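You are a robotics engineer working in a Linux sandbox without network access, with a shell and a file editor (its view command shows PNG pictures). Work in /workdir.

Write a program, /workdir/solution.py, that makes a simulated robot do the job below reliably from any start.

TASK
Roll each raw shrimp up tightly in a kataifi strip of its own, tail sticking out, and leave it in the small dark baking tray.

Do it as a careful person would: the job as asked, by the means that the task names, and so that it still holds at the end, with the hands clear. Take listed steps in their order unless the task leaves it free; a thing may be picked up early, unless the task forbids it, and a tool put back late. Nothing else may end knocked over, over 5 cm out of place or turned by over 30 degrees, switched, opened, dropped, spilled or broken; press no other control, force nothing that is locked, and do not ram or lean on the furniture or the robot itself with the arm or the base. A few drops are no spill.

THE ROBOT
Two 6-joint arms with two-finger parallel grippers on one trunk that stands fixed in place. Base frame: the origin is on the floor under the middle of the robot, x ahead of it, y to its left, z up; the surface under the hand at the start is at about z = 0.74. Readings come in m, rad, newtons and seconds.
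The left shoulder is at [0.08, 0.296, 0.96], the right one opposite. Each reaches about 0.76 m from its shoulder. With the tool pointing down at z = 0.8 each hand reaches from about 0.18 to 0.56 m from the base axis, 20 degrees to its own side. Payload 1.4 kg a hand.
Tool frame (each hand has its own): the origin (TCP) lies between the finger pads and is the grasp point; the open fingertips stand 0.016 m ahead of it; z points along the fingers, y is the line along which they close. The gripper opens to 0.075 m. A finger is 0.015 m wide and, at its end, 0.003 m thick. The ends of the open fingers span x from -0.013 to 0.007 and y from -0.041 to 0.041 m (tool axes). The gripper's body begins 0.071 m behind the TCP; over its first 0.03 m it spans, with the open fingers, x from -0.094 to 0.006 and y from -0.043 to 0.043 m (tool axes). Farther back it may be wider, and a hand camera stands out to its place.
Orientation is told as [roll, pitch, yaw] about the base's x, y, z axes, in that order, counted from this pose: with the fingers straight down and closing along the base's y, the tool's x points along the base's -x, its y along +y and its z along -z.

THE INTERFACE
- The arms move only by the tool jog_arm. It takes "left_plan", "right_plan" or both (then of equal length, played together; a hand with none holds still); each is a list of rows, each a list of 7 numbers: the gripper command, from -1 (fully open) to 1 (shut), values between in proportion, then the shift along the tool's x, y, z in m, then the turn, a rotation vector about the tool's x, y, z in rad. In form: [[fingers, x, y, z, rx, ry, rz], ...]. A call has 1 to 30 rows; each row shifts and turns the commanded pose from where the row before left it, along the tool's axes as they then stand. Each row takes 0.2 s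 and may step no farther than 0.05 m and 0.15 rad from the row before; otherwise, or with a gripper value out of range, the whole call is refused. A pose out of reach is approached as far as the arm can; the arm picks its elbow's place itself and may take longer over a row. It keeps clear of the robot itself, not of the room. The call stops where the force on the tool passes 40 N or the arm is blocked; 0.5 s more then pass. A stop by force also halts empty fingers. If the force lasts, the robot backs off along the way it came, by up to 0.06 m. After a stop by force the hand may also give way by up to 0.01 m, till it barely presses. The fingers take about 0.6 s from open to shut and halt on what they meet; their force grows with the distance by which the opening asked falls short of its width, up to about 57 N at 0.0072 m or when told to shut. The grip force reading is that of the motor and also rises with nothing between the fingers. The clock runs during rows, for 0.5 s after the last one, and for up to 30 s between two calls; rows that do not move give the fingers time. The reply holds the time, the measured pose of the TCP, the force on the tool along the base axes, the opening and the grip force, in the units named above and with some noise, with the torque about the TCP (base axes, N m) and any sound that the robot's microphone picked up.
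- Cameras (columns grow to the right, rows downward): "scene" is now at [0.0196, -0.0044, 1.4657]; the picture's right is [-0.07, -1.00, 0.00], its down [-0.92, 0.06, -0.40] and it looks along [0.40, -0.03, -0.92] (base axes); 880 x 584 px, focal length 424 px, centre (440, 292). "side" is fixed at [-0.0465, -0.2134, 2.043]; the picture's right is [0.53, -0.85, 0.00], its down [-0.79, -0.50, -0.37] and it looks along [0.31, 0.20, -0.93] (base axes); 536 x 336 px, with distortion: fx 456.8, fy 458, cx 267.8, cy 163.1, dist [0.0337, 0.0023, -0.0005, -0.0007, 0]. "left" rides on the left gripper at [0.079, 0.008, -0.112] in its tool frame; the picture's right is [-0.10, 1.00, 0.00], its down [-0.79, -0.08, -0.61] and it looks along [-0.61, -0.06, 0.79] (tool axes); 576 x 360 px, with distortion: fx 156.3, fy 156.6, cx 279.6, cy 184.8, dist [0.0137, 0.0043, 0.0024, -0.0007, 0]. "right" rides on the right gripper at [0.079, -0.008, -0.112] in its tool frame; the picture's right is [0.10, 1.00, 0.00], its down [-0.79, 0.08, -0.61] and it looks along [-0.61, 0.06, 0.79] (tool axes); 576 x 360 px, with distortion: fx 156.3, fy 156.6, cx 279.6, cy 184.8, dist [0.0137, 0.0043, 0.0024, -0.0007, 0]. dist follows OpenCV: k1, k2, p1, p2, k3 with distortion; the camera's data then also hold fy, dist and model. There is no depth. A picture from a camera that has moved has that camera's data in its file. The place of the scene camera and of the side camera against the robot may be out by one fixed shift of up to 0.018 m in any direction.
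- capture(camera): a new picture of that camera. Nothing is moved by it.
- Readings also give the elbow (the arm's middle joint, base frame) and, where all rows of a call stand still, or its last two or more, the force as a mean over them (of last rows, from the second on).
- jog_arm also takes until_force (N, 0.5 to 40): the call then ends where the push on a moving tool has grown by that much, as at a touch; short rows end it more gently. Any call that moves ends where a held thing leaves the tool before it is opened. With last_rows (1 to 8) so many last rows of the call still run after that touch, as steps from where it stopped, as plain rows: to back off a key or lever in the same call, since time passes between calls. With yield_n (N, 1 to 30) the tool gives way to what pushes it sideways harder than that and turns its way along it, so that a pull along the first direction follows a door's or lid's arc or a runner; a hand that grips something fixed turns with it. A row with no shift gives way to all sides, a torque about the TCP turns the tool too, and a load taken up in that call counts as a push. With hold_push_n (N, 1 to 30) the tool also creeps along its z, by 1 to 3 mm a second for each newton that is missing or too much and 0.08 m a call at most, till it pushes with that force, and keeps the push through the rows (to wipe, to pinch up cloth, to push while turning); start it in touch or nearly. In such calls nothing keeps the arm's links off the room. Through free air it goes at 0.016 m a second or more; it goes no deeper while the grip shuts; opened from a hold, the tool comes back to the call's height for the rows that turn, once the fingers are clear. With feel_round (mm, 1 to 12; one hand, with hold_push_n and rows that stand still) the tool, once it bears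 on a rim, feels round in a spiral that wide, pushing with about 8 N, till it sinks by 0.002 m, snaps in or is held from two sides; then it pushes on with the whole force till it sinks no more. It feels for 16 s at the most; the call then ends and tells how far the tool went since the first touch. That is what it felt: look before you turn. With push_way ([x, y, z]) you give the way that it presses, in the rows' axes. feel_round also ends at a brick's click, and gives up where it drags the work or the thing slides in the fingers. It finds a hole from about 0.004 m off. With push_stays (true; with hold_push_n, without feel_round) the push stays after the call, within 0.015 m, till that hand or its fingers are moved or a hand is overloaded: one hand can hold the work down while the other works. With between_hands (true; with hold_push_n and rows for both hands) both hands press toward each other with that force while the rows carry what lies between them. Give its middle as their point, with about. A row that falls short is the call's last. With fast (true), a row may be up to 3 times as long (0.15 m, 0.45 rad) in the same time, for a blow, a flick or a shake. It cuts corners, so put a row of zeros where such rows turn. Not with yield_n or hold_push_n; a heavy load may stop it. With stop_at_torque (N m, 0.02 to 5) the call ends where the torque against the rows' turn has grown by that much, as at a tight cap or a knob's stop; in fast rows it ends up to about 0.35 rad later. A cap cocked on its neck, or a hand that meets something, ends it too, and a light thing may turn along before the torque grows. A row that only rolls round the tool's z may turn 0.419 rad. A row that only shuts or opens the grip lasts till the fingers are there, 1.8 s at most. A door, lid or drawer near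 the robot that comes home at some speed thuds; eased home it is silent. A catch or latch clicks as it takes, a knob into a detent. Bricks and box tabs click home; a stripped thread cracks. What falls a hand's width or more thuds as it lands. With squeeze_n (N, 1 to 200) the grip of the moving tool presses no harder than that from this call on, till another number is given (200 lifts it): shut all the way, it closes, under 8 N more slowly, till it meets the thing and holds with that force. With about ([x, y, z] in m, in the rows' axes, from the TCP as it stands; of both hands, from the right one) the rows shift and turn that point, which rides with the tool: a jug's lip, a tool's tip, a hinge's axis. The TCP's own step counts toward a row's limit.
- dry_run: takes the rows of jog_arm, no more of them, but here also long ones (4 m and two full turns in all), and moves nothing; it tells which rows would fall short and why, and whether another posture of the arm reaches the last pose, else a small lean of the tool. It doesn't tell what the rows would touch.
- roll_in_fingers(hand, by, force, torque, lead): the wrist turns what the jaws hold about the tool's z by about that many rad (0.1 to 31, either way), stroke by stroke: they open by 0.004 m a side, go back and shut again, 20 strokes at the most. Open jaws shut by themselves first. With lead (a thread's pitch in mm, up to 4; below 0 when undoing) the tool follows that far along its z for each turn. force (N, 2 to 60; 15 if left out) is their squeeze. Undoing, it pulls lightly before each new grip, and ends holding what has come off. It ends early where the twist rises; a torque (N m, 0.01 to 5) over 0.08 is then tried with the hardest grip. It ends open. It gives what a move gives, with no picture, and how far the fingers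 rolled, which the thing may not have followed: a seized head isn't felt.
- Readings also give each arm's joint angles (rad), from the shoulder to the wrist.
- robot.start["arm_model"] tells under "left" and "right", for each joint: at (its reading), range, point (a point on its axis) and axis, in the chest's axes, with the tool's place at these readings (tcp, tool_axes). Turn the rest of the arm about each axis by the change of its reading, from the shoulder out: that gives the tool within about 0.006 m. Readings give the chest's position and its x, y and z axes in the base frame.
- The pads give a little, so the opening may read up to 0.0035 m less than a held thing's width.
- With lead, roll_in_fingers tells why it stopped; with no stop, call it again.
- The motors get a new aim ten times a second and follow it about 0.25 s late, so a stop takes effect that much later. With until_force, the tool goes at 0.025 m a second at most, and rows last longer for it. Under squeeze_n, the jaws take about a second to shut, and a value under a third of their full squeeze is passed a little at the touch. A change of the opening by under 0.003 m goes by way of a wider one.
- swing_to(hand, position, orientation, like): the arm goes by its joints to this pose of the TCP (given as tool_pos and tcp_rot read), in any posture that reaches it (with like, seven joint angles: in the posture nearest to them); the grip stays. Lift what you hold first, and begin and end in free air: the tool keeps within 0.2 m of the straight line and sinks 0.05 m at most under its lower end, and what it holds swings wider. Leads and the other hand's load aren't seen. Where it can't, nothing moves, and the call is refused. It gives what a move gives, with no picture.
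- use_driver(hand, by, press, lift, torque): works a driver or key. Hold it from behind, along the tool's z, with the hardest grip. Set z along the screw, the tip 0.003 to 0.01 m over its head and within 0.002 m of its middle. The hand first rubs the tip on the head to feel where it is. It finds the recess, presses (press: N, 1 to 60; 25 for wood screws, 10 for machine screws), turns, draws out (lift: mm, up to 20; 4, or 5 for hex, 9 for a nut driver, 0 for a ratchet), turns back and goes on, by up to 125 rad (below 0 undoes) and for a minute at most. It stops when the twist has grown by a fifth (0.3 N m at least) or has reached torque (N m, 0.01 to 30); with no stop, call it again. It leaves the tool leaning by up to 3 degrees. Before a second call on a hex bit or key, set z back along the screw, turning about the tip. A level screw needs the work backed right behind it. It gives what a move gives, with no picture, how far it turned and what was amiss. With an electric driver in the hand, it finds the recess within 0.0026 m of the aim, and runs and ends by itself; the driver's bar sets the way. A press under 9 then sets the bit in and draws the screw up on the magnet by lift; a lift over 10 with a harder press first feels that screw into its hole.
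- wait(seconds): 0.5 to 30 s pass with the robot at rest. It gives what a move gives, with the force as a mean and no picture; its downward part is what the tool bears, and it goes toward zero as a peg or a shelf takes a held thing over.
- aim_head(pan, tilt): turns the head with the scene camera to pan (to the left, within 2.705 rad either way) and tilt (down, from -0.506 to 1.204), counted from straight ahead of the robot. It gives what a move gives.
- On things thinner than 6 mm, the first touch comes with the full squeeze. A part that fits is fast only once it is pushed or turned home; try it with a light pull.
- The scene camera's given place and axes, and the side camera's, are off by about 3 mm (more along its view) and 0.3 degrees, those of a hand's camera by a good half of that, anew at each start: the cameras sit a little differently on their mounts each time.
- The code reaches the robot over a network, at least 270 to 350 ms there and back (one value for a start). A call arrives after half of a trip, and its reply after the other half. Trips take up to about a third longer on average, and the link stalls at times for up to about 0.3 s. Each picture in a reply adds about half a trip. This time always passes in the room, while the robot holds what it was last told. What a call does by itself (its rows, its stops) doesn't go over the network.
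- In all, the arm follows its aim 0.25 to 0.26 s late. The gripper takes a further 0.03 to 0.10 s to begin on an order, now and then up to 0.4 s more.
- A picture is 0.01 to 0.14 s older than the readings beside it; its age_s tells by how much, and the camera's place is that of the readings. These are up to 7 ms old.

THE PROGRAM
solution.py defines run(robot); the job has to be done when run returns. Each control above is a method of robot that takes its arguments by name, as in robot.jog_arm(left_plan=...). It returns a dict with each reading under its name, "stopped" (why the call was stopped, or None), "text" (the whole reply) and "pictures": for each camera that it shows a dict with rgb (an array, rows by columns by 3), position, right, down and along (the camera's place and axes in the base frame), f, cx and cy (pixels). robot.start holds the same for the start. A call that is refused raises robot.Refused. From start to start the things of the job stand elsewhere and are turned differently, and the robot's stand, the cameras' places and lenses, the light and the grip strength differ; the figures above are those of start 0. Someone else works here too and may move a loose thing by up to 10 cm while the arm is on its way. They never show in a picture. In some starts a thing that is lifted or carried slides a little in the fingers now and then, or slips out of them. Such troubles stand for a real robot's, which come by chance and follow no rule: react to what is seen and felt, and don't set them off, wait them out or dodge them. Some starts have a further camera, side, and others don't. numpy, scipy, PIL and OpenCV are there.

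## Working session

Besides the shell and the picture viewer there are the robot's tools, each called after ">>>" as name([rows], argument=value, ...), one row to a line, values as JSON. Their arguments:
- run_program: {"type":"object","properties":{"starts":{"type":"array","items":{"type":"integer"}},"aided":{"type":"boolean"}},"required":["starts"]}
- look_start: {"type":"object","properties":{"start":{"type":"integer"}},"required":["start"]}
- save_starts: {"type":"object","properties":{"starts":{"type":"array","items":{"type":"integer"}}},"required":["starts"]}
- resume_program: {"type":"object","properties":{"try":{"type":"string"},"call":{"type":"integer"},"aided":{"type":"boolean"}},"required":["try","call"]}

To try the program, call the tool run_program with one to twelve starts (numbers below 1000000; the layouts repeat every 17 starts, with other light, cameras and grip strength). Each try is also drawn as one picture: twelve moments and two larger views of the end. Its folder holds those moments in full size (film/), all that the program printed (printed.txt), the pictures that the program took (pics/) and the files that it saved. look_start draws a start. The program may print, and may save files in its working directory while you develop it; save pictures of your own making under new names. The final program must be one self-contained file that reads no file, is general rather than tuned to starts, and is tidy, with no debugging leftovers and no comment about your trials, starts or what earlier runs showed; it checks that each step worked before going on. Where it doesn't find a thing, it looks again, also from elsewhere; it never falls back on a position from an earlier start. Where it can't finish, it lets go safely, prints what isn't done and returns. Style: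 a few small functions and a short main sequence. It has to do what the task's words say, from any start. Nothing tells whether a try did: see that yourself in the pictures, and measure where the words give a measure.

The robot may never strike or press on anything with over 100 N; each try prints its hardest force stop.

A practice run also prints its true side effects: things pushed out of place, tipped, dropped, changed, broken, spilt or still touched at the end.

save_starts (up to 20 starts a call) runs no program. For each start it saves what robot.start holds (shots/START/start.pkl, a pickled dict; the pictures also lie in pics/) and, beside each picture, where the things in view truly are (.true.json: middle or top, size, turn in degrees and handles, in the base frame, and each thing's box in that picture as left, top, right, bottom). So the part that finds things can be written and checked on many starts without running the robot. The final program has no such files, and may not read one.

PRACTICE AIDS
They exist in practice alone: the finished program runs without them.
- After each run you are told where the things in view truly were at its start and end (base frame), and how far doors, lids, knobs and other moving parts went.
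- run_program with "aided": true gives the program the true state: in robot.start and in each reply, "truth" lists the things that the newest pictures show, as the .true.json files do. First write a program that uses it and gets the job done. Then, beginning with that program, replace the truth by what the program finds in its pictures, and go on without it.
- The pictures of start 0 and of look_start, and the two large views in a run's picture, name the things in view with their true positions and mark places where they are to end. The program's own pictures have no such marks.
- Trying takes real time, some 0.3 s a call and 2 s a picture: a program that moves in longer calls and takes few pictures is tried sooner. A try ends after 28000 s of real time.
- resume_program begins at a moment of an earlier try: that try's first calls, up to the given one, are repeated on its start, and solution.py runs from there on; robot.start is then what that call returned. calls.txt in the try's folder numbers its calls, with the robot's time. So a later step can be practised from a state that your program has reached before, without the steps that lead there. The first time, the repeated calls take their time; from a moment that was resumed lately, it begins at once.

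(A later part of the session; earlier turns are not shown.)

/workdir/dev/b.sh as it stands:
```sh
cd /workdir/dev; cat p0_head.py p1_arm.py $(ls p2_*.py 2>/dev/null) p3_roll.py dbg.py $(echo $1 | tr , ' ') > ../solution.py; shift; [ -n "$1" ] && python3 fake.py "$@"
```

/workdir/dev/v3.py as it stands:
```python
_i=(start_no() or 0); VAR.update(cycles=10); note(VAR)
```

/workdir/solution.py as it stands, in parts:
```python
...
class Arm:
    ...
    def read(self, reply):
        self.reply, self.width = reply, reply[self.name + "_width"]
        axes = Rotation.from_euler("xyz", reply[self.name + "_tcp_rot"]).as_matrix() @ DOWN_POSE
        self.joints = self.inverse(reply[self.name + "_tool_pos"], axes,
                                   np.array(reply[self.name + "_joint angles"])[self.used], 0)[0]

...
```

```bash
cd /workdir/dev; sed -n 420,560p p3_roll.py; cat dbg.py
```

```text
    return wall


def ride_over(arm, roll, radius, first, press, lean):
    """Roll forward under the leading fingertip, from this angle off the top, till both fingers can close on the roll.

    Returns how far the roll has run."""
    angles = np.linspace(first, np.pi / 2 + FIRST_TILT, 9)
    runs = radius * (angles - first)
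    outs = radius + np.interp(angles, [max(first, 0) + rad(20), angles[-1]], [-press, 0.0035])
    widths = np.maximum(2 * radius * np.sin(angles - FIRST_TILT) + 0.004, 0.012)

    def finger(angle, run, out, width):
        return roll.back_finger(arm, run + out * np.sin(angle), radius + out * np.cos(angle), FIRST_TILT, -width - 0.003, lean)

    arm.move(raised(finger(first, 0, radius + 0.006, widths[0]), 0.012), opening=widths[0], swing=0.14, free=True)
    arm.move(finger(first, 0, radius + 0.004, widths[0]), *map(finger, angles, runs, outs, widths), opening=[widths[0], *widths], step=0.005)
    return runs[-1]


def stroke(arm, wall, roll, radius, length, press, lean):
    """Roll the roll forward by about this length and bring it back to the wall. Returns its radius as the fingers felt it."""
    turning = length / (radius + 0.002) - np.pi / 2
    first = np.clip(LAST_TILT - turning, rad(V('first', -20)), rad(30))
    last = np.clip(turning + first, rad(20), LAST_TILT)
    hand, across = partial(roll.hand, arm, lean=lean), wall.local(roll.point)[1]
    back = partial(wall.hand, arm, across=across - np.clip(0.3 * across, -0.004, 0.004), lean=lean)
    run = ride_over(arm, roll, radius, first, press, lean)
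    tell(arm, roll, '  rode %.0f' % (1000 * run)) #DBG
    if arm.grip(0, GENTLE) < 0.02:
        note('MISSED %.0f' % (1000 * arm.width)) #DBG
        let_go(arm, hand(run, radius, FIRST_TILT, -0.022), back(radius, radius, LOOK_TILT, -0.035), opening=0.06)
        return radius
    radius, tilts = arm.width / 2 + 0.001, np.linspace(FIRST_TILT, last, 8)
    rolling = [hand(run + radius * (tilt - FIRST_TILT), radius + up, tilt, -0.001) for tilt, up in zip(tilts, np.linspace(0, 0.002, 8))]
    along = radius + V('gap', WALL_GAP)
    arm.move(*rolling[1:], raised(rolling[-1], 0.004), back(along, radius + 0.006, last, -0.001), back(along, radius + 0.0015, last, -0.001),
             step=0.006, swing=0.2)
    tell(arm, wall, '  back') #DBG
    let_go(arm, back(along, radius, last, -0.022), back(along, radius, LOOK_TILT, -0.035), opening=0.06)
    return radius


def look_in_tray(arm, wall, middle, across, radius, lean):
    """The lane from the wall and the roll as they now lie. The roll is sought at the wall first, then farther out."""
    for along, back in ((radius, 0.035), (0.05, 0.055), (0.09, 0.055), (radius, 0.065)):
        arm.move(wall.hand(arm, along, radius, LOOK_TILT, -back, across, lean), opening=0.06, free=True)
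        view = arm.look()
        seen = find_wall(view, wall, middle) or wall
        Lane.moved = wall.local(seen.point)[0] #DBG
        wall = Lane(seen.point, wall.yaw + 0.5 * (seen.yaw - wall.yaw))
        if roll := find_roll(view, Lane(wall.at(along, across), wall.yaw), radius):
            return wall, roll
    raise Stuck("the roll is not to be seen in the tray")


def wind(arm, wall, middle, radius=FOLD_RADIUS, before=STRIP_LENGTH):
    """Roll forward and draw back to the wall, which keeps the roll from unwinding, until no strip is left.

    Returns the wall's lane as it was last seen."""
    across, idle = 0.0, 0
    lean = need(arm.least_lean(wall.hand(arm, 0.0, 0.02, FIRST_TILT), wall.hand(arm, 0.015, 0.013, LAST_TILT),
                               wall.hand(arm, 0.06, 0.013, LAST_TILT), leans=np.sort(LEANS)), "the tray is out of reach")
    note('lean %.0f' % np.degrees(lean)) #DBG
    for _ in range(V('cycles', 20)):
        wall, roll = look_in_tray(arm, wall, middle, across, radius, lean)
        tell_cycle(arm, wall, roll, Lane.moved, radius) #DBG
        if roll.loose < (0.025 if before > 0.033 else 0.033):
            return wall
        before, idle = roll.loose, (idle + 1 if roll.loose > before - 0.006 else 0)
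        along, across, _ = wall.local(roll.point)
        roll = Lane(wall.at(max(along + 0.003, radius), across), wall.yaw)
        radius = stroke(arm, wall, roll, radius, before - 0.008 + 0.008 * idle, 0.003 + 0.001 * min(idle, 2), lean)
    raise Stuck("the strip does not wind up")


def roll_up(bench, lane, second):
    """Lay a shrimp on this strip, fold the strip over it, carry both to the tray and wind the rest of the strip on."""
    for _ in range(4):
        lane, shrimp = lay_shrimp(bench, lane)
        if roll := fold_flap(bench, lane, shrimp):
            break
    else:
        raise Stuck("the shrimp does not stay on its strip")
    tail_side = -np.sign(np.sin(shrimp.yaw - lane.yaw))
    for _ in range(3):
        wall, middle = choose_wall(bench, roll.yaw + second * np.pi / 2, tail_side, 1 if second else -1)
        if wall := measure_wall(bench.right, wall, middle):
            break
    else:
        raise Stuck("the tray is not to be seen from close by")
    if second:
        roll = hand_over(bench, roll, wall, tail_side)
    carry_roll(bench.right, roll, wall, FOLD_RADIUS - 0.001, tail_side, SETTING_TILTS)
    wall = wind(bench.right, wall, middle)
    end_view(bench.right, wall) #DBG
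    return wall, middle


def check_roll(arm, wall, middle):
    """Look at a finished roll once more, and wind it up again if it has come open."""
    arm.move(raised(arm.place, 0.04), free=True)
    lean = need(arm.least_lean(wall.hand(arm, 0.04, 0.06)), "the tray is out of reach")
    arm.travel(wall.hand(arm, 0.04, 0.07, LOOK_TILT, lean=lean))
    note('check') #DBG
    wind(arm, wall, middle, ROLL_RADIUS, 0.0)


def main(robot):
    bench, finished = Bench(robot), []

    def attempt(what, step, *arguments):
        try:
            return step(*arguments)
        except Stuck as reason:
            print(f"Not done: {what}, since {reason}")
            note("STUCK", reason) #DBG
            for arm in (bench.right, bench.left):
                arm.grip(0.05)

    for second, lane in enumerate(attempt("both rolls", get_ready, bench) or []):
        if second not in V('rolls', (0, 1)): continue #DBG
        finished.append(attempt(f"roll {second + 1}", roll_up, bench, lane, second))
    if len(finished) == 2 and finished[0]:
        attempt("roll 1", check_roll, bench.right, *finished[0])
    bench.park(bench.right, bench.left)
    bench.survey(find_tray, '') #DBG
import pickle, builtins, os, re
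np.set_printoptions(precision=4, suppress=True, linewidth=200)
_LOG=open('log.txt','w'); _N=[0]
def note(*a,**k): builtins.print(*a,file=_LOG,**k); _LOG.flush()
def start_no():
    m=re.search(r'start(\d+)',os.getcwd()); return int(m.group(1)) if m else None
VAR={}
def V(name,default): return VAR.get(name,default)
class Spy:
    def __init__(s,r): s.r=r; s.start=r.start; s.Refused=r.Refused; s.truth=r.start.get('truth'); s.t=0; s.fake=getattr(r,'is_fake',None) is True if type(r).__name__=='Fake' else False
    def __getattr__(s,n):
        def f(**k):
            rep=getattr(s.r,n)(**k)
            if rep.get('truth') is not None: s.truth=rep['truth']
            s.t=rep.get('time_s',s.t); return rep
        return f
def things(robot,name):
    t=robot.truth or []; t=t['things'] if isinstance(t,dict) else t
    return [x for x in t if name in x['name'] and ('centre' in x or 'top' in x)]
def run(robot):
    try: SPY[0]=Spy(robot); main(SPY[0])
    except Exception:
        import traceback; note(traceback.format_exc()); builtins.print('EXC')
def keep(robot,tag,view,near=None,got=None,**more):
    if robot.fake: return
    _N[0]+=1; d=dict(view.__dict__); d['rgb']=view.rgb.astype(np.uint8)
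    pickle.dump(dict(view=d,truth=robot.truth,near=near and (near.point,near.yaw),got=got,t=robot.t,**more),open('d%03d_%s.pkl'%(_N[0],tag),'wb'))
def grip_point(t): return np.array(t['centre'])+0.021*heading(rad(t['yaw']))
def strip_ends(t): c=np.array(t['own_corners']); return np.array([c[:2].mean(0),c[2:].mean(0)])
WAY=[1]
def roll_now(robot,ln):
    t=min(things(robot,'raw'),key=lambda t:np.linalg.norm(grip_point(t)-ln.at(0.03))); c=grip_point(t)
    k=min((strip_ends(s)[::WAY[0]] for s in things(robot,'strip')),key=lambda k:np.linalg.norm(k[0]-c))
    return ln.local(c),wrapped(rad(t['yaw'])-ln.yaw),t['tilt'],ln.local(k)
def tell(a,ln,tag):
    if a.robot.fake or not a.robot.truth: return note(tag)
    tip=ln.local(a.true_place(a.joints)[:3])*1000
    try: c,y,t,k=roll_now(a.robot,ln)
    except Exception: return note(tag,'?')
    c=c*1000; k=k*1000; d=k[0]-c
    note('%s w%.0f tip%.0f,%.0f s%.0f,%.0f,%.0f y%d a%.0f r%.0f o%.0f L%.0f,%.0f,%.0f'%(tag,a.width*1000,tip[0],tip[2],*c,np.degrees(wrapped(y-np.pi/2,np.pi)),np.degrees(np.arctan2(-d[0],-d[2]))%360,np.hypot(d[0],d[2]),d[1],k[1,0]-c[0],k[1,1]-c[1],k[1,2]))
def tell_cycle(a,wall,roll,moved,radius):
    s=wall.local(roll.point)*1000; head='c w%+.0f s%.0f,%.0f l%.0f r%.1f'%(1000*moved,s[0],s[1],1000*roll.loose,1000*radius)
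    if a.robot.fake or not a.robot.truth: return note(head)
    try:
        t=min(things(a.robot,'raw'),key=lambda t:np.linalg.norm(grip_point(t)-roll.point)); h=heading(rad(t['yaw'])); c=grip_point(t)
        k=min((strip_ends(s)[::WAY[0]] for s in things(a.robot,'strip')),key=lambda k:np.linalg.norm(k[0]-c)); d=(k[0]-c)@wall.axes; e=(k[1]-c)@wall.axes
        tr=things(a.robot,'tray')[0]; tray=Frame(tr.get('centre',tr.get('top')),wrapped(rad(tr['yaw']+90),np.pi))
        note(head,'T g%.0f z%.0f a%.0f L%.0f,%.0f i%.0f o%.0f y%.0f'%(85-1000*abs(tray.local(c)[1]),1000*(c[2]-0.744),np.degrees(np.arctan2(-d[0],-d[2]))%360,1000*e[0],1000*(k[1,2]-0.744),1000*(k[0]-c)@h,1000*(k[1]-c)@h,np.degrees(np.arcsin(h@wall.axes[:,0]))))
    except Exception as x: note(head,'?')
def pic(a,tag,at):
    v=a.look(); _N[0]+=1; c=v.pixels(at).round().astype(int); im=v.rgb[max(0,c[1]-45):c[1]+45,c[0]-50:c[0]+50]
    if a.robot.fake or not im.size: return
    im=cv2.resize(im,(300,270),interpolation=cv2.INTER_CUBIC).clip(0,255).astype(np.uint8)
    cv2.putText(im,'%s %s'%(start_no(),tag),(3,14),0,0.5,(0,255,0)); cv2.imwrite('snap%03d.png'%_N[0],im[...,::-1])
def end_view(a,wall):
    a.move(raised(a.place,0.01)); lean=a.least_lean(wall.hand(a,0.015,0.05),leans=rad([35,30,25,20,10]))
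    if lean:
        a.move(wall.hand(a,0.015,0.05,lean=lean),opening=0.07,free=True); pic(a,'end',wall.at(0.015,0,0.015))
    note('t%.0f'%a.robot.t)
_feel=Arm.feel
Arm.feel=lambda a,p: (a.move(p),p[2])[1] if a.robot.fake else _feel(a,p)
SPY=[None]
def _dump(tag,f):
    def g(view,*a,**k):
        r=f(view,*a,**k); near=a[0] if a else None
        keep(SPY[0],tag,view,near,None,way=WAY[0],args=[x for x in a[1:]],arm='',found=(r.point,r.yaw) if isinstance(r,Frame) else None)
        if r is None: note('NONE',tag,_N[0])
        return r
    return g
find_shrimp=_dump('shrimp',find_shrimp); find_end=_dump('end',find_end); find_roll=_dump('roll',find_roll); find_wall=_dump('wall',find_wall); find_board=_dump('scene',find_board)
_ready=get_ready
def get_ready(b):
    l=_ready(b); WAY[0]=1 if np.cos(l[0].yaw)>0 else -1; note('way',WAY[0],'t%.0f'%b.robot.t); return l
def tell_put(a,place,end=' | '):
    if a.robot.fake or not a.robot.truth: return
    try:
        tip=a.true_place(a.joints)[:3]; t=min(things(a.robot,'raw'),key=lambda t:np.linalg.norm(grip_point(t)-tip)); c=grip_point(t)
        k=min((strip_ends(s) for s in things(a.robot,'strip')),key=lambda k:np.linalg.norm(k.mean(0)-tip))
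        note('z%.1f F%.0f s%.0f,%.0f,%.1f n%.0f'%(1000*(tip[2]-place[2]),a.reply[a.name+'_wrist_force'][2],*(1000*(c-tip)[:2]),1000*(c[2]-0.762),1000*np.linalg.norm(k[1]-k[0])),end=end)
    except Exception: note('?',end=end)
def side_view(a,ln,tag):
    if not V('views',0): return
    here,op=a.place,a.opening; lean=a.least_lean(ln.hand(a,0.0,0.06),leans=rad([45,40,35,30,25,20]))
    if lean:
        a.move(raised(here,0.015),ln.hand(a,0.0,0.06,lean=lean),opening=0.075,swing=0.14); pic(a,tag,ln.at(0,0,0.015)); a.move(raised(here,0.015),here,opening=op,swing=0.14)
```

```bash
cd /workdir/dev; cat p2_see.py; sh b.sh v3.py; python3 -c "import ast;ast.parse(open('/workdir/solution.py').read())"
```

```text
# ---------------------------------------------------------------- seeing

def woodiness(tint):
    return np.clip(tint[..., 0] / 0.15, 0, 1)


def yellowness(tint):
    redder = tint[..., 0] - 0.36 * tint[..., 1]
    return np.clip(tint[..., 1] / 0.14 - 0.25, 0, 1) * np.clip(0.9 - redder / 0.09, 0, 1) * (redder > -0.2)


def darkness(tint):
    dark = np.clip(-(tint[..., 0] + tint[..., 1]) / 0.25, 0, 1) * (tint[..., 0] > -0.3)
    return np.where(tint[..., 2] > -2.8, dark, 0.4)        # black lies outside the picture


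def greyness(tint, grey):
    distance = np.linalg.norm((tint[..., :2] - grey) / [0.07, 0.085], axis=-1)
    return np.exp(-distance ** 4) * np.clip(tint[..., 2] / 0.4 + 3, 0, 1)


def box_outline(size, along, across):
    return np.maximum(np.abs(along) - size[0] / 2, np.abs(across) - size[1] / 2)


def shrimp_outline(along, across):
    radius = np.interp(along, [-0.053, -0.03, -0.005, 0.017], [0.0055, 0.008, 0.0102, 0.0097])
    return np.maximum(np.hypot(np.maximum(along - 0.017, 0), across) - radius, -0.053 - along)


def matches(values, points, outline, half, band, angles, depth=1.0):
    """Places where the values are high inside an outline, to this depth, and low in a band round it.

    Returns (score, frame) pairs, best first."""
    cell = np.linalg.norm(points[1, 0] - points[0, 0])
    steps = np.arange(-int(half / cell), int(half / cell) + 1) * cell
    offsets = steps[:, None, None] * unit(points[1, 0] - points[0, 0]) + steps[None, :, None] * unit(points[0, 1] - points[0, 0])
    scores = []
    for angle in angles:
        distance = outline(offsets @ heading(angle), offsets @ heading(angle + np.pi / 2))
        core, body, whole = (np.clip(0.5 - (distance - edge) / cell, 0, 1) for edge in (-depth, 0, band))
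        inside, outside = body - core, whole - body
        scores.append(cv2.filter2D(np.float32(values), -1, np.float32(inside / inside.sum() - outside / outside.sum())))
    best, turns = np.max(scores, 0), np.argmax(scores, 0)
    peaks = np.argwhere(best == ndimage.maximum_filter(best, int(0.06 / cell)))
    return sorted(((best[i, j], Frame(points[i, j], angles[turns[i, j]])) for i, j in peaks), key=lambda match: -match[0])


def granite_tint(view, board):
    """The colour of the counter beside the board, against which all tints of this camera are told."""
    points = grid(Frame(board.at(up=COUNTER_Z - BOARD_Z), board.yaw), (-0.16, 0.13), (-0.19, 0.19), 0.002)
    colours = view.colours(points)[box_outline(BOARD_SIZE, *board.local(points).transpose(2, 0, 1)[:2]) > 0.015]
    return np.median(tint_of(colours[colours.sum(1) > 30]), 0)


def find_board(view):
    """The board's top. The camera's height is put right by the board's known size."""
    points = grid(Frame(UP * BOARD_Z, 0), (0.17, 0.75), (-0.45, 0.45), 0.004)
    view.white = np.median(tint_of(view.colours(points[20:110, 15:-15])), (0, 1))
    score, board = matches(woodiness(view.tints(points)), points, partial(box_outline, BOARD_SIZE), 0.22, 0.02,
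                           rad(np.arange(-30, 31, 2)))[0]
    if score < 0.35:
        return None
    for reach in (8, 3):
        sides, rays = board_edges(view, board, reach)

        def misses(change):
            moved = Frame(board.point + change[:3], board.yaw + change[3])
            return 3 * edge_misses(view.position, view.axes, sides, rays, moved)

        change = robust_fit(misses, np.zeros(4), np.array([0.02, 0.02, 0.012, 0.1]), np.geomspace(0.05, 0.01, 4))
        board = Frame(board.point + change[:3] * [1, 1, 0], board.yaw + change[3])
        view.position[2] -= change[2]
    view.white = granite_tint(view, board)
    return board


def find_strips(view, board):
    """The middle of each strip that lies flat on the board, heading away from the robot."""
    points = grid(board, (-0.19, 0.17), (-0.17, 0.17), 0.0015)
    found = matches(yellowness(view.tints(points)), points, partial(box_outline, (STRIP_LENGTH, STRIP_WIDTH)), 0.135, 0.012,
                    board.yaw + rad(np.arange(-12, 12.1, 0.5)))
    return [strip for score, strip in found[:2] if score > 0.5]


def find_tray(view, board):
    points = grid(Frame(board.point * [1, 1, 0] + [0, 0, TRAY_RIM_Z], 0), (-0.3, 0.3), (-0.56, -0.1), 0.002)
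    tint = view.tints(points)
    score, tray = matches(darkness(tint), points, partial(box_outline, TRAY_SIZE), 0.15, 0.015, rad(np.arange(-40, 41, 2)))[0]
    return Frame([*tray.point[:2], TRAY_FLOOR_Z], tray.yaw) if score > 0.35 else None


def find_shrimps(view, grey, around, size, cell, angles):
    """Bare shrimps near this point of a floor, clearest first: frames under their thickest part that point to the head."""
    points = grid(Frame(around + UP * SHRIMP_RADIUS, 0), (-size[0], size[0]), (-size[1], size[1]), cell)
    found = matches(greyness(view.tints(points), grey), points, shrimp_outline, 0.065, 0.007, angles)
    return [(score, Frame(shrimp.at(up=-SHRIMP_RADIUS), shrimp.yaw)) for score, shrimp in found if score > 0.1]


def strip_white(view, strips):
    """The counter's tint for this camera, told from the strips that it sees."""
    colours = np.concatenate([view.colours(grid(strip, (-0.09, 0.09), (-0.01, 0.01), 0.002)).reshape(-1, 3) for strip in strips])
    colours = colours[colours.sum(1) > 0.5 * np.percentile(colours.sum(1), 90)]
    return np.median(tint_of(colours), 0) - STRIP_TINT


def end_outline(along, across):
    return np.maximum(np.abs(across) - STRIP_WIDTH / 2, -along)


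def find_shrimp(view, near, swing=180):
    """The bare shrimp that lies close to this frame and points its way within so many degrees, or None."""
    found = find_shrimps(view, SHADED_TINT, near.point, (0.075, 0.075), 0.0015, near.yaw + rad(np.arange(-swing, swing, 3)))
    return found[0][1] if found and found[0][0] > 0.35 else None


def find_bare_shrimps(view, board):
    """Shrimps on the board or on the counter to its left, each with how clearly it shows."""
    middle, size = np.array([0.46, board.point[1] + 0.16, COUNTER_Z + 0.003]), np.array([0.29, 0.34])
    found = [(score, shrimp) for score, shrimp in find_shrimps(view, SHRIMP_TINT, middle, size, 0.002, rad(np.arange(0, 360, 5)))
             if score > 0.5 and np.all(np.abs(shrimp.point - middle)[:2] < size - 0.03)]
    for _, shrimp in found:
        if box_outline(BOARD_SIZE, *board.local(shrimp.point)[:2]) < 0.005:
            shrimp.point += (view.position - shrimp.point) * (BOARD_Z - middle[2]) / (view.position[2] - middle[2])
    return found


def find_end(view, lane):
    """The lane, moved to where the end of its strip lies, or None."""
    points = grid(Frame(lane.at(up=STRIP_THICK), lane.yaw), (-0.07, 0.07), (-0.06, 0.06), 0.001)
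    found = matches(yellowness(view.tints(points)), points, end_outline, 0.04, 0.008, lane.yaw + rad(np.arange(-6, 7, 2)))
    return next((Lane(end.at(up=-STRIP_THICK), lane.yaw) for score, end in found
                 if score > 0.4 and np.abs(lane.local(end.point)).max() < 0.035), None)


def pastry(view, points):
    """Which of these points show kataifi, and not just its mirror image in the tray."""
    tint = view.tints(points)
    yellow = ndimage.median_filter(yellowness(tint), 3) > 0.45
    return yellow & (tint[..., 2] > np.median(tint[yellow, 2]) - 0.85) if yellow.any() else yellow


def find_roll(view, near, radius):
    """A lane that starts under the wrapped shrimp close to this one, or None. It tells where the strip's free end is."""
    ahead, _, above = near.local(view.position) - UP * radius
    points = grid(Frame(near.at(up=radius), near.yaw), (-0.06, 0.06), (-0.045, 0.045), 0.001)
    sleeve = pastry(view, points)
    back = np.argmax(ndimage.minimum_filter1d(sleeve.sum(1), 9, origin=-4) > 13)
    if not 3 < back < 90 or sleeve[back + 4:back + 24].sum(1).min() < 18:
        return None
    across = np.average(np.arange(90), weights=sleeve[back + 1:back + 7].sum(0))
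    roll = Lane(points[back, int(across)] + near.axes @ [(radius + 0.002) * np.hypot(1, ahead / above), 0, -radius], near.yaw)
    flat = pastry(view, grid(Frame(roll.at(up=STRIP_THICK), near.yaw), (-0.01, 0.19), (-0.055, 0.055), 0.001))
    roll.loose = 0.001 * np.argmax(np.cumsum(np.minimum(flat.sum(1), 32) - 14)) - 0.01
    return roll


def find_wall(view, wall, middle):
    """The lane from the tray's wall, moved to where the tray's rim now is, or None. The tray's middle lies so far across."""
    centre = Frame(wall.at(TRAY_INSIDE[1] / 2, middle, TRAY_RIM_Z - TRAY_FLOOR_Z), wall.yaw)
    points = grid(centre, (-0.15, 0.15), (-0.17, 0.17), 0.001)
    found = matches(darkness(view.tints(points)), points, partial(box_outline, TRAY_SIZE[::-1] + 0.004), 0.135, 0.005,
                    wall.yaw + rad(np.arange(-10, 10.1, 1)), 0.005)
    Lane.score = next((score for score, tray in found if np.linalg.norm(tray.point - centre.point) < 0.035), 0) #DBG2
    return next((Lane(tray.at(-TRAY_INSIDE[1] / 2, -middle, TRAY_FLOOR_Z - TRAY_RIM_Z), tray.yaw) for score, tray in found
                 if score > 0.1 and np.linalg.norm(tray.point - centre.point) < 0.035), None)
```

>>> run_program(starts=[5,6,8,9,13,17,18,19,20,21,24,27], aided=true)

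```text
start 5: the program ran to its end; ended at 706 s after 374 calls; force stops 0; side effects: none; picture: runs/047_start5/film.png
truly, at the start (base frame, m): small dark baking tray top [0.44, -0.335, 0.744], turned -90.0 degrees; buttered kataifi strip middle [0.381, 0.023, 0.763], its own corners [[0.271, 0.061, 0.761], [0.264, 0.022, 0.761], [0.492, -0.013, 0.763], [0.498, 0.023, 0.763]], 100% lying open; buttered kataifi strip middle [0.36, -0.105, 0.763], its own corners [[0.249, -0.067, 0.761], [0.245, -0.104, 0.761], [0.469, -0.142, 0.763], [0.477, -0.104, 0.763]], 100% lying open; straightened raw shrimp middle [0.41, 0.221, 0.755], turned -42.0 degrees; straightened raw shrimp middle [0.53, 0.255, 0.75], turned 73.0 degrees; blue shrimp dish middle [0.367, 0.244, 0.746], turned -90.0 degrees; pastry board middle [0.401, -0.046, 0.751], turned -100.0 degrees; small dark baking tray middle [0.44, -0.335, 0.747], turned -90.0 degrees; recipe leaflet middle [0.713, 0.026, 0.873], turned -89.0 degrees
truly, at the end (base frame, m): small dark baking tray top [0.44, -0.333, 0.744], turned -90.0 degrees; buttered kataifi strip middle [0.477, -0.267, 0.761], its own corners [[0.456, -0.277, 0.745], [0.496, -0.277, 0.745], [0.505, -0.264, 0.772], [0.474, -0.255, 0.766]], 25% lying open; buttered kataifi strip middle [0.405, -0.397, 0.76], its own corners [[0.423, -0.379, 0.745], [0.386, -0.383, 0.745], [0.386, -0.407, 0.765], [0.422, -0.408, 0.762]], 21% lying open; straightened raw shrimp middle [0.452, -0.269, 0.761], turned -3.0 degrees; straightened raw shrimp middle [0.384, -0.396, 0.762], turned 5.0 degrees; blue shrimp dish middle [0.367, 0.244, 0.746], turned -90.0 degrees; small dark baking tray middle [0.44, -0.333, 0.747], turned -90.0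 degrees; pastry board middle [0.401, -0.046, 0.751], turned -100.0 degrees

start 6: the program ran to its end; ended at 790 s after 409 calls; force stops 0; side effects: none; picture: runs/047_start6/film.png
truly, at the start (base frame, m): small dark baking tray top [0.44, -0.335, 0.744], turned -90.0 degrees; buttered kataifi strip middle [0.383, -0.012, 0.763], its own corners [[0.268, 0.004, 0.761], [0.269, -0.036, 0.761], [0.499, -0.025, 0.763], [0.498, 0.011, 0.763]], 100% lying open; buttered kataifi strip middle [0.388, -0.141, 0.763], its own corners [[0.271, -0.127, 0.761], [0.275, -0.164, 0.761], [0.502, -0.156, 0.763], [0.503, -0.117, 0.763]], 100% lying open; straightened raw shrimp middle [0.428, 0.214, 0.755], turned 86.0 degrees; straightened raw shrimp middle [0.466, 0.187, 0.755], turned -100.0 degrees; pastry board middle [0.417, -0.076, 0.751], turned -88.0 degrees; blue shrimp dish middle [0.402, 0.21, 0.746], turned -97.0 degrees; small dark baking tray middle [0.44, -0.335, 0.747], turned -90.0 degrees; recipe leaflet middle [0.697, 0.074, 0.873], turned -87.0 degrees
truly, at the end (base frame, m): small dark baking tray top [0.437, -0.312, 0.744], turned -87.0 degrees; buttered kataifi strip middle [0.484, -0.371, 0.763], its own corners [[0.472, -0.361, 0.763], [0.505, -0.357, 0.778], [0.443, -0.375, 0.745], [0.478, -0.368, 0.748]], 32% lying open; buttered kataifi strip middle [0.367, -0.25, 0.762], its own corners [[0.383, -0.254, 0.771], [0.346, -0.248, 0.772], [0.355, -0.241, 0.747], [0.392, -0.242, 0.745]], 23% lying open; straightened raw shrimp middle [0.37, -0.253, 0.759], turned 10.0 degrees; straightened raw shrimp middle [0.486, -0.372, 0.76], turned 6.0 degrees; blue shrimp dish middle [0.403, 0.21, 0.746], turned -97.0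 degrees; small dark baking tray middle [0.437, -0.312, 0.747], turned -87.0 degrees; pastry board middle [0.417, -0.075, 0.751], turned -88.0 degrees

start 8: the program ran to its end; ended at 723 s after 377 calls; force stops 0; side effects: none; picture: runs/047_start8/film.png
truly, at the start (base frame, m): small dark baking tray top [0.39, -0.335, 0.744], turned -90.0 degrees; buttered kataifi strip middle [0.368, -0.009, 0.763], its own corners [[0.252, 0.006, 0.761], [0.253, -0.034, 0.761], [0.484, -0.023, 0.763], [0.483, 0.013, 0.763]], 100% lying open; buttered kataifi strip middle [0.372, -0.139, 0.763], its own corners [[0.256, -0.125, 0.761], [0.259, -0.162, 0.761], [0.487, -0.154, 0.763], [0.487, -0.115, 0.763]], 100% lying open; straightened raw shrimp middle [0.335, 0.216, 0.755], turned 37.0 degrees; straightened raw shrimp middle [0.461, 0.174, 0.75], turned -122.0 degrees; blue shrimp dish middle [0.314, 0.199, 0.746], turned -84.0 degrees; pastry board middle [0.401, -0.073, 0.751], turned -88.0 degrees; small dark baking tray middle [0.39, -0.335, 0.747], turned -90.0 degrees; recipe leaflet middle [0.656, -0.032, 0.873], turned -88.0 degrees
truly, at the end (base frame, m): small dark baking tray top [0.389, -0.338, 0.744], turned -89.0 degrees; buttered kataifi strip middle [0.429, -0.271, 0.761], its own corners [[0.406, -0.274, 0.745], [0.445, -0.283, 0.745], [0.446, -0.264, 0.769], [0.414, -0.259, 0.761]], 21% lying open; buttered kataifi strip middle [0.351, -0.4, 0.759], its own corners [[0.377, -0.389, 0.745], [0.345, -0.408, 0.745], [0.32, -0.417, 0.757], [0.352, -0.404, 0.755]], 29% lying open; straightened raw shrimp middle [0.409, -0.275, 0.761], turned 1.0 degrees; straightened raw shrimp middle [0.316, -0.407, 0.763], turned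 14.0 degrees; blue shrimp dish middle [0.314, 0.199, 0.746], turned -84.0 degrees; small dark baking tray middle [0.389, -0.338, 0.747], turned -89.0 degrees; sealed dough carton middle [0.65, -0.428, 0.765], turned -94.0 degrees; pastry board middle [0.401, -0.073, 0.751], turned -88.0 degrees

start 9: the program ran to its end; ended at 668 s after 374 calls; force stops 1, the hardest at 77 N; side effects: kw strip is still touched; picture: runs/047_start9/film.png
truly, at the start (base frame, m): small dark baking tray top [0.39, -0.335, 0.744], turned -90.0 degrees; buttered kataifi strip middle [0.373, -0.002, 0.763], its own corners [[0.257, 0.017, 0.761], [0.257, -0.024, 0.761], [0.488, -0.018, 0.763], [0.488, 0.018, 0.763]], 100% lying open; buttered kataifi strip middle [0.374, -0.132, 0.763], its own corners [[0.258, -0.114, 0.761], [0.26, -0.151, 0.761], [0.487, -0.149, 0.763], [0.489, -0.11, 0.763]], 100% lying open; straightened raw shrimp middle [0.265, 0.213, 0.75], turned 89.0 degrees; straightened raw shrimp middle [0.537, 0.231, 0.75], turned 84.0 degrees; blue shrimp dish middle [0.39, 0.22, 0.746], turned -90.0 degrees; pastry board middle [0.404, -0.067, 0.751], turned -90.0 degrees; small dark baking tray middle [0.39, -0.335, 0.747], turned -90.0 degrees; recipe leaflet middle [0.656, -0.063, 0.873], turned -91.0 degrees
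truly, at the end (base frame, m): small dark baking tray top [0.389, -0.342, 0.744], turned -89.0 degrees; buttered kataifi strip middle [0.299, 0.321, 0.868], its own corners [[0.266, 0.323, 0.755], [0.304, 0.333, 0.754], [0.333, 0.33, 0.972], [0.303, 0.327, 0.985]], 11% lying open; buttered kataifi strip middle [0.353, -0.409, 0.761], its own corners [[0.375, -0.397, 0.745], [0.339, -0.401, 0.745], [0.326, -0.417, 0.769], [0.365, -0.411, 0.773]], 21% lying open; straightened raw shrimp middle [0.461, -0.078, 0.772], turned -89.0 degrees; straightened raw shrimp middle [0.334, -0.407, 0.762], turned 0.0 degrees; small dark baking tray middle [0.389, -0.342, 0.747], turned -89.0 degrees; blue shrimp dish middle [0.39, 0.22, 0.746], turned -90.0 degrees; sealed dough carton middle [0.65, -0.428, 0.765], turned -94.0 degrees; pastry board middle [0.405, -0.067, 0.751], turned -90.0 degrees
Not done: roll 2, since the strip's end is not to be seen

start 13: the program ran to its end; ended at 584 s after 334 calls; force stops 1, the hardest at 45 N; side effects: none; picture: runs/047_start13/film.png
truly, at the start (base frame, m): small dark baking tray top [0.39, -0.185, 0.744], turned -90.0 degrees; buttered kataifi strip middle [0.36, 0.178, 0.763], its own corners [[0.245, 0.201, 0.761], [0.244, 0.161, 0.761], [0.475, 0.157, 0.763], [0.476, 0.192, 0.763]], 100% lying open; buttered kataifi strip middle [0.355, 0.048, 0.763], its own corners [[0.24, 0.071, 0.761], [0.241, 0.034, 0.761], [0.468, 0.025, 0.763], [0.472, 0.064, 0.763]], 100% lying open; straightened raw shrimp middle [0.335, 0.368, 0.756], turned -42.0 degrees; straightened raw shrimp middle [0.426, 0.38, 0.755], turned -85.0 degrees; pastry board middle [0.388, 0.112, 0.751], turned -92.0 degrees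; blue shrimp dish middle [0.392, 0.376, 0.746], turned -81.0 degrees; small dark baking tray middle [0.39, -0.185, 0.747], turned -90.0 degrees; recipe leaflet middle [0.65, 0.107, 0.873], turned -88.0 degrees
truly, at the end (base frame, m): small dark baking tray top [0.39, -0.185, 0.744], turned -90.0 degrees; buttered kataifi strip middle [0.433, -0.121, 0.76], its own corners [[0.409, -0.133, 0.745], [0.449, -0.137, 0.747], [0.449, -0.113, 0.769], [0.416, -0.11, 0.759]], 20% lying open; buttered kataifi strip middle [0.339, 0.045, 0.768], its own corners [[0.251, 0.059, 0.763], [0.257, 0.023, 0.763], [0.374, 0.021, 0.778], [0.377, 0.056, 0.784]], 66% lying open; straightened raw shrimp middle [0.415, -0.126, 0.76], turned 4.0 degrees; straightened raw shrimp middle [0.426, 0.38, 0.755], turned -85.0 degrees; blue shrimp dish middle [0.392, 0.376, 0.746], turned -81.0 degrees; small dark baking tray middle [0.39, -0.185, 0.747], turned -90.0 degrees; pastry board middle [0.388, 0.112, 0.751], turned -92.0 degrees; sealed dough carton middle [0.65, -0.278, 0.765], turned -94.0 degrees
Not done: roll 1, since the folded shrimp cannot be lifted

start 17: the program ran to its end; ended at 768 s after 411 calls; force stops 4, the hardest at 50 N; side effects: none; picture: runs/047_start17/film.png
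truly, at the start (base frame, m): small dark baking tray top [0.34, -0.235, 0.744], turned -90.0 degrees; buttered kataifi strip middle [0.333, 0.093, 0.763], its own corners [[0.219, 0.114, 0.761], [0.218, 0.074, 0.761], [0.449, 0.074, 0.763], [0.449, 0.109, 0.763]], 100% lying open; buttered kataifi strip middle [0.331, -0.037, 0.763], its own corners [[0.216, -0.017, 0.761], [0.217, -0.054, 0.761], [0.445, -0.058, 0.763], [0.448, -0.019, 0.763]], 100% lying open; straightened raw shrimp middle [0.297, 0.328, 0.755], turned -34.0 degrees; straightened raw shrimp middle [0.473, 0.328, 0.75], turned -76.0 degrees; pastry board middle [0.363, 0.027, 0.751], turned -91.0 degrees; blue shrimp dish middle [0.289, 0.304, 0.746], turned -83.0 degrees; small dark baking tray middle [0.34, -0.235, 0.747], turned -90.0 degrees; recipe leaflet middle [0.612, 0.05, 0.873], turned -89.0 degrees
truly, at the end (base frame, m): small dark baking tray top [0.34, -0.236, 0.744], turned -90.0 degrees; buttered kataifi strip middle [0.359, -0.171, 0.76], its own corners [[0.355, -0.19, 0.745], [0.395, -0.189, 0.745], [0.357, -0.163, 0.754], [0.323, -0.161, 0.755]], 31% lying open; buttered kataifi strip middle [0.293, -0.303, 0.761], its own corners [[0.309, -0.284, 0.745], [0.272, -0.288, 0.745], [0.27, -0.311, 0.767], [0.31, -0.313, 0.766]], 20% lying open; straightened raw shrimp middle [0.317, -0.302, 0.763], turned 176.0 degrees; straightened raw shrimp middle [0.343, -0.168, 0.766], turned -10.0 degrees; blue shrimp dish middle [0.289, 0.304, 0.746], turned -83.0 degrees; small dark baking tray middle [0.34, -0.236, 0.747], turned -90.0 degrees; sealed dough carton middle [0.598, -0.368, 0.765], turned -88.0 degrees; pastry board middle [0.323, 0.019, 0.751], turned -81.0 degrees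; recipe leaflet middle [0.573, -0.021, 0.873], turned -81.0 degrees

start 18: the program ran to its end; ended at 702 s after 367 calls; force stops 0; side effects: none; picture: runs/047_start18/film.png
truly, at the start (base frame, m): small dark baking tray top [0.49, -0.285, 0.744], turned -90.0 degrees; buttered kataifi strip middle [0.483, 0.05, 0.763], its own corners [[0.368, 0.068, 0.761], [0.368, 0.028, 0.761], [0.599, 0.034, 0.763], [0.598, 0.07, 0.763]], 100% lying open; buttered kataifi strip middle [0.484, -0.08, 0.763], its own corners [[0.368, -0.062, 0.761], [0.371, -0.099, 0.761], [0.598, -0.097, 0.763], [0.6, -0.058, 0.763]], 100% lying open; straightened raw shrimp middle [0.324, 0.179, 0.75], turned -88.0 degrees; straightened raw shrimp middle [0.537, 0.289, 0.755], turned -134.0 degrees; pastry board middle [0.515, -0.015, 0.751], turned -89.0 degrees; blue shrimp dish middle [0.536, 0.257, 0.746], turned -112.0 degrees; small dark baking tray middle [0.49, -0.285, 0.747], turned -90.0 degrees
truly, at the end (base frame, m): small dark baking tray top [0.49, -0.291, 0.744], turned -91.0 degrees; buttered kataifi strip middle [0.52, -0.35, 0.76], its own corners [[0.495, -0.357, 0.763], [0.536, -0.356, 0.77], [0.525, -0.337, 0.745], [0.49, -0.344, 0.745]], 25% lying open; buttered kataifi strip middle [0.45, -0.233, 0.758], its own corners [[0.486, -0.219, 0.754], [0.449, -0.222, 0.762], [0.415, -0.254, 0.747], [0.453, -0.261, 0.748]], 33% lying open; straightened raw shrimp middle [0.442, -0.236, 0.762], turned 7.0 degrees; straightened raw shrimp middle [0.536, -0.349, 0.76], turned 171.0 degrees; small dark baking tray middle [0.49, -0.291, 0.747], turned -91.0 degrees; blue shrimp dish middle [0.536, 0.257, 0.746], turned -112.0 degrees

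start 19: the program ran to its end; ended at 657 s after 350 calls; force stops 1, the hardest at 40 N; side effects: none; picture: runs/047_start19/film.png
truly, at the start (base frame, m): small dark baking tray top [0.49, -0.385, 0.744], turned -90.0 degrees; buttered kataifi strip middle [0.463, -0.051, 0.763], its own corners [[0.349, -0.026, 0.761], [0.347, -0.066, 0.761], [0.577, -0.074, 0.763], [0.579, -0.038, 0.763]], 100% lying open; buttered kataifi strip middle [0.457, -0.181, 0.763], its own corners [[0.342, -0.156, 0.761], [0.342, -0.194, 0.761], [0.569, -0.205, 0.763], [0.573, -0.166, 0.763]], 100% lying open; straightened raw shrimp middle [0.664, 0.167, 0.75], turned -136.0 degrees; straightened raw shrimp middle [0.418, 0.185, 0.755], turned 17.0 degrees; blue shrimp dish middle [0.434, 0.151, 0.746], turned -98.0 degrees; pastry board middle [0.491, -0.117, 0.751], turned -93.0 degrees; small dark baking tray middle [0.49, -0.385, 0.747], turned -90.0 degrees; recipe leaflet middle [0.76, -0.115, 0.873], turned -88.0 degrees
truly, at the end (base frame, m): small dark baking tray top [0.489, -0.385, 0.744], turned -92.0 degrees; buttered kataifi strip middle [0.526, -0.446, 0.759], its own corners [[0.494, -0.44, 0.747], [0.531, -0.432, 0.762], [0.552, -0.419, 0.745], [0.517, -0.428, 0.745]], 31% lying open; buttered kataifi strip middle [0.424, -0.321, 0.761], its own corners [[0.446, -0.321, 0.771], [0.409, -0.318, 0.774], [0.396, -0.328, 0.745], [0.435, -0.333, 0.745]], 22% lying open; straightened raw shrimp middle [0.445, -0.324, 0.761], turned -178.0 degrees; straightened raw shrimp middle [0.496, -0.454, 0.761], turned 11.0 degrees; small dark baking tray middle [0.489, -0.385, 0.747], turned -92.0 degrees; blue shrimp dish middle [0.434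, 0.151, 0.746], turned -98.0 degrees

start 20: the program ran to its end; ended at 745 s after 391 calls; force stops 0; side effects: none; picture: runs/047_start20/film.png
truly, at the start (base frame, m): small dark baking tray top [0.39, -0.235, 0.744], turned -90.0 degrees; buttered kataifi strip middle [0.331, 0.101, 0.763], its own corners [[0.218, 0.131, 0.761], [0.214, 0.091, 0.761], [0.445, 0.074, 0.763], [0.448, 0.109, 0.763]], 100% lying open; buttered kataifi strip middle [0.319, -0.028, 0.763], its own corners [[0.206, 0.001, 0.761], [0.204, -0.036, 0.761], [0.431, -0.057, 0.763], [0.437, -0.018, 0.763]], 100% lying open; straightened raw shrimp middle [0.261, 0.316, 0.755], turned 139.0 degrees; straightened raw shrimp middle [0.376, 0.314, 0.755], turned 96.0 degrees; pastry board middle [0.356, 0.033, 0.751], turned -95.0 degrees; blue shrimp dish middle [0.304, 0.334, 0.746], turned -88.0 degrees; small dark baking tray middle [0.39, -0.235, 0.747], turned -90.0 degrees; recipe leaflet middle [0.666, 0.046, 0.873], turned -91.0 degrees
truly, at the end (base frame, m): small dark baking tray top [0.389, -0.239, 0.744], turned -90.0 degrees; buttered kataifi strip middle [0.433, -0.179, 0.761], its own corners [[0.409, -0.186, 0.745], [0.449, -0.189, 0.745], [0.453, -0.176, 0.772], [0.417, -0.177, 0.771]], 22% lying open; buttered kataifi strip middle [0.355, -0.307, 0.761], its own corners [[0.382, -0.297, 0.745], [0.345, -0.295, 0.745], [0.332, -0.309, 0.771], [0.371, -0.307, 0.774]], 22% lying open; straightened raw shrimp middle [0.334, -0.304, 0.763], turned 1.0 degrees; straightened raw shrimp middle [0.408, -0.183, 0.76], turned 1.0 degrees; blue shrimp dish middle [0.303, 0.334, 0.746], turned -88.0 degrees; small dark baking tray middle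 [0.389, -0.239, 0.747], turned -90.0 degrees; pastry board middle [0.356, 0.034, 0.751], turned -95.0 degrees; sealed dough carton middle [0.65, -0.328, 0.765], turned -94.0 degrees

start 21: the program ran to its end; ended at 688 s after 363 calls; force stops 0; side effects: none; picture: runs/047_start21/film.png
truly, at the start (base frame, m): small dark baking tray top [0.39, -0.285, 0.744], turned -90.0 degrees; buttered kataifi strip middle [0.345, 0.072, 0.763], its own corners [[0.231, 0.097, 0.761], [0.229, 0.057, 0.761], [0.459, 0.049, 0.763], [0.461, 0.085, 0.763]], 100% lying open; buttered kataifi strip middle [0.338, -0.058, 0.763], its own corners [[0.224, -0.033, 0.761], [0.224, -0.07, 0.761], [0.451, -0.082, 0.763], [0.455, -0.043, 0.763]], 100% lying open; straightened raw shrimp middle [0.513, 0.231, 0.75], turned 90.0 degrees; straightened raw shrimp middle [0.391, 0.283, 0.755], turned -66.0 degrees; pastry board middle [0.372, 0.005, 0.751], turned -93.0 degrees; small dark baking tray middle [0.39, -0.285, 0.747], turned -90.0 degrees; blue shrimp dish middle [0.383, 0.312, 0.746], turned -96.0 degrees; recipe leaflet middle [0.655, 0.033, 0.873], turned -91.0 degrees
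truly, at the end (base frame, m): small dark baking tray top [0.39, -0.286, 0.744], turned -90.0 degrees; buttered kataifi strip middle [0.432, -0.228, 0.761], its own corners [[0.406, -0.23, 0.745], [0.445, -0.238, 0.745], [0.452, -0.227, 0.774], [0.42, -0.218, 0.768]], 21% lying open; buttered kataifi strip middle [0.322, -0.352, 0.761], its own corners [[0.35, -0.343, 0.745], [0.312, -0.342, 0.745], [0.293, -0.355, 0.772], [0.333, -0.353, 0.772]], 22% lying open; straightened raw shrimp middle [0.34, -0.35, 0.76], turned 177.0 degrees; straightened raw shrimp middle [0.411, -0.232, 0.761], turned 1.0 degrees; blue shrimp dish middle [0.383, 0.312, 0.746], turned -96.0 degrees; small dark baking tray middle [0.39, -0.286, 0.747], turned -90.0 degrees; sealed dough carton middle [0.65, -0.378, 0.765], turned -94.0 degrees; pastry board middle [0.372, 0.005, 0.751], turned -93.0 degrees

start 24: the program ran to its end; ended at 668 s after 355 calls; force stops 0; side effects: none; picture: runs/047_start24/film.png
truly, at the start (base frame, m): small dark baking tray top [0.49, -0.385, 0.744], turned -90.0 degrees; buttered kataifi strip middle [0.439, -0.016, 0.763], its own corners [[0.325, 0.013, 0.761], [0.322, -0.027, 0.761], [0.552, -0.042, 0.763], [0.555, -0.006, 0.763]], 100% lying open; buttered kataifi strip middle [0.428, -0.145, 0.763], its own corners [[0.314, -0.117, 0.761], [0.314, -0.154, 0.761], [0.54, -0.172, 0.763], [0.545, -0.134, 0.763]], 100% lying open; straightened raw shrimp middle [0.498, 0.246, 0.756], turned -158.0 degrees; straightened raw shrimp middle [0.368, 0.177, 0.75], turned 135.0 degrees; pastry board middle [0.464, -0.083, 0.751], turned -95.0 degrees; blue shrimp dish middle [0.529, 0.192, 0.746], turned -85.0 degrees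; small dark baking tray middle [0.49, -0.385, 0.747], turned -90.0 degrees
truly, at the end (base frame, m): small dark baking tray top [0.483, -0.422, 0.744], turned -95.0 degrees; buttered kataifi strip middle [0.514, -0.462, 0.751], its own corners [[0.492, -0.495, 0.748], [0.532, -0.5, 0.747], [0.531, -0.375, 0.745], [0.51, -0.394, 0.745]], 62% lying open; buttered kataifi strip middle [0.425, -0.356, 0.759], its own corners [[0.462, -0.349, 0.755], [0.426, -0.346, 0.762], [0.391, -0.37, 0.745], [0.428, -0.38, 0.746]], 29% lying open; straightened raw shrimp middle [0.531, -0.491, 0.757], turned 172.0 degrees; straightened raw shrimp middle [0.443, -0.362, 0.762], turned 166.0 degrees; small dark baking tray middle [0.483, -0.422, 0.747], turned -95.0 degrees; blue shrimp dish middle [0.529, 0.192, 0.746], turned -85.0 degrees; pastry board middle [0.464, -0.083, 0.751], turned -95.0 degrees
Not done: roll 2, since the roll is not to be seen in the tray

start 27: the program ran to its end; ended at 667 s after 362 calls; force stops 0; side effects: none; picture: runs/047_start27/film.png
truly, at the start (base frame, m): small dark baking tray top [0.39, -0.335, 0.744], turned -90.0 degrees; buttered kataifi strip middle [0.318, 0.009, 0.763], its own corners [[0.201, 0.02, 0.761], [0.204, -0.02, 0.761], [0.434, -0.001, 0.763], [0.432, 0.035, 0.763]], 100% lying open; buttered kataifi strip middle [0.326, -0.121, 0.763], its own corners [[0.21, -0.11, 0.761], [0.214, -0.147, 0.761], [0.441, -0.132, 0.763], [0.441, -0.093, 0.763]], 100% lying open; straightened raw shrimp middle [0.255, 0.18, 0.75], turned -62.0 degrees; straightened raw shrimp middle [0.569, 0.24, 0.75], turned -107.0 degrees; blue shrimp dish middle [0.39, 0.22, 0.746], turned -90.0 degrees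; pastry board middle [0.353, -0.054, 0.751], turned -86.0 degrees; small dark baking tray middle [0.39, -0.335, 0.747], turned -90.0 degrees; recipe leaflet middle [0.617, -0.04, 0.873], turned -91.0 degrees
truly, at the end (base frame, m): small dark baking tray top [0.389, -0.338, 0.744], turned -90.0 degrees; buttered kataifi strip middle [0.427, -0.274, 0.76], its own corners [[0.406, -0.29, 0.745], [0.446, -0.294, 0.745], [0.444, -0.266, 0.769], [0.412, -0.261, 0.759]], 21% lying open; buttered kataifi strip middle [0.355, -0.401, 0.759], its own corners [[0.38, -0.384, 0.745], [0.343, -0.386, 0.745], [0.334, -0.411, 0.765], [0.373, -0.408, 0.77]], 23% lying open; straightened raw shrimp middle [0.332, -0.401, 0.762], turned 5.0 degrees; straightened raw shrimp middle [0.406, -0.277, 0.762], turned 1.0 degrees; small dark baking tray middle [0.389, -0.338, 0.747], turned -90.0 degrees; blue shrimp dish middle [0.39, 0.22, 0.746], turned -90.0 degrees; pastry board middle [0.353, -0.054, 0.751], turned -86.0 degrees; sealed dough carton middle [0.65, -0.428, 0.765], turned -94.0 degrees
```

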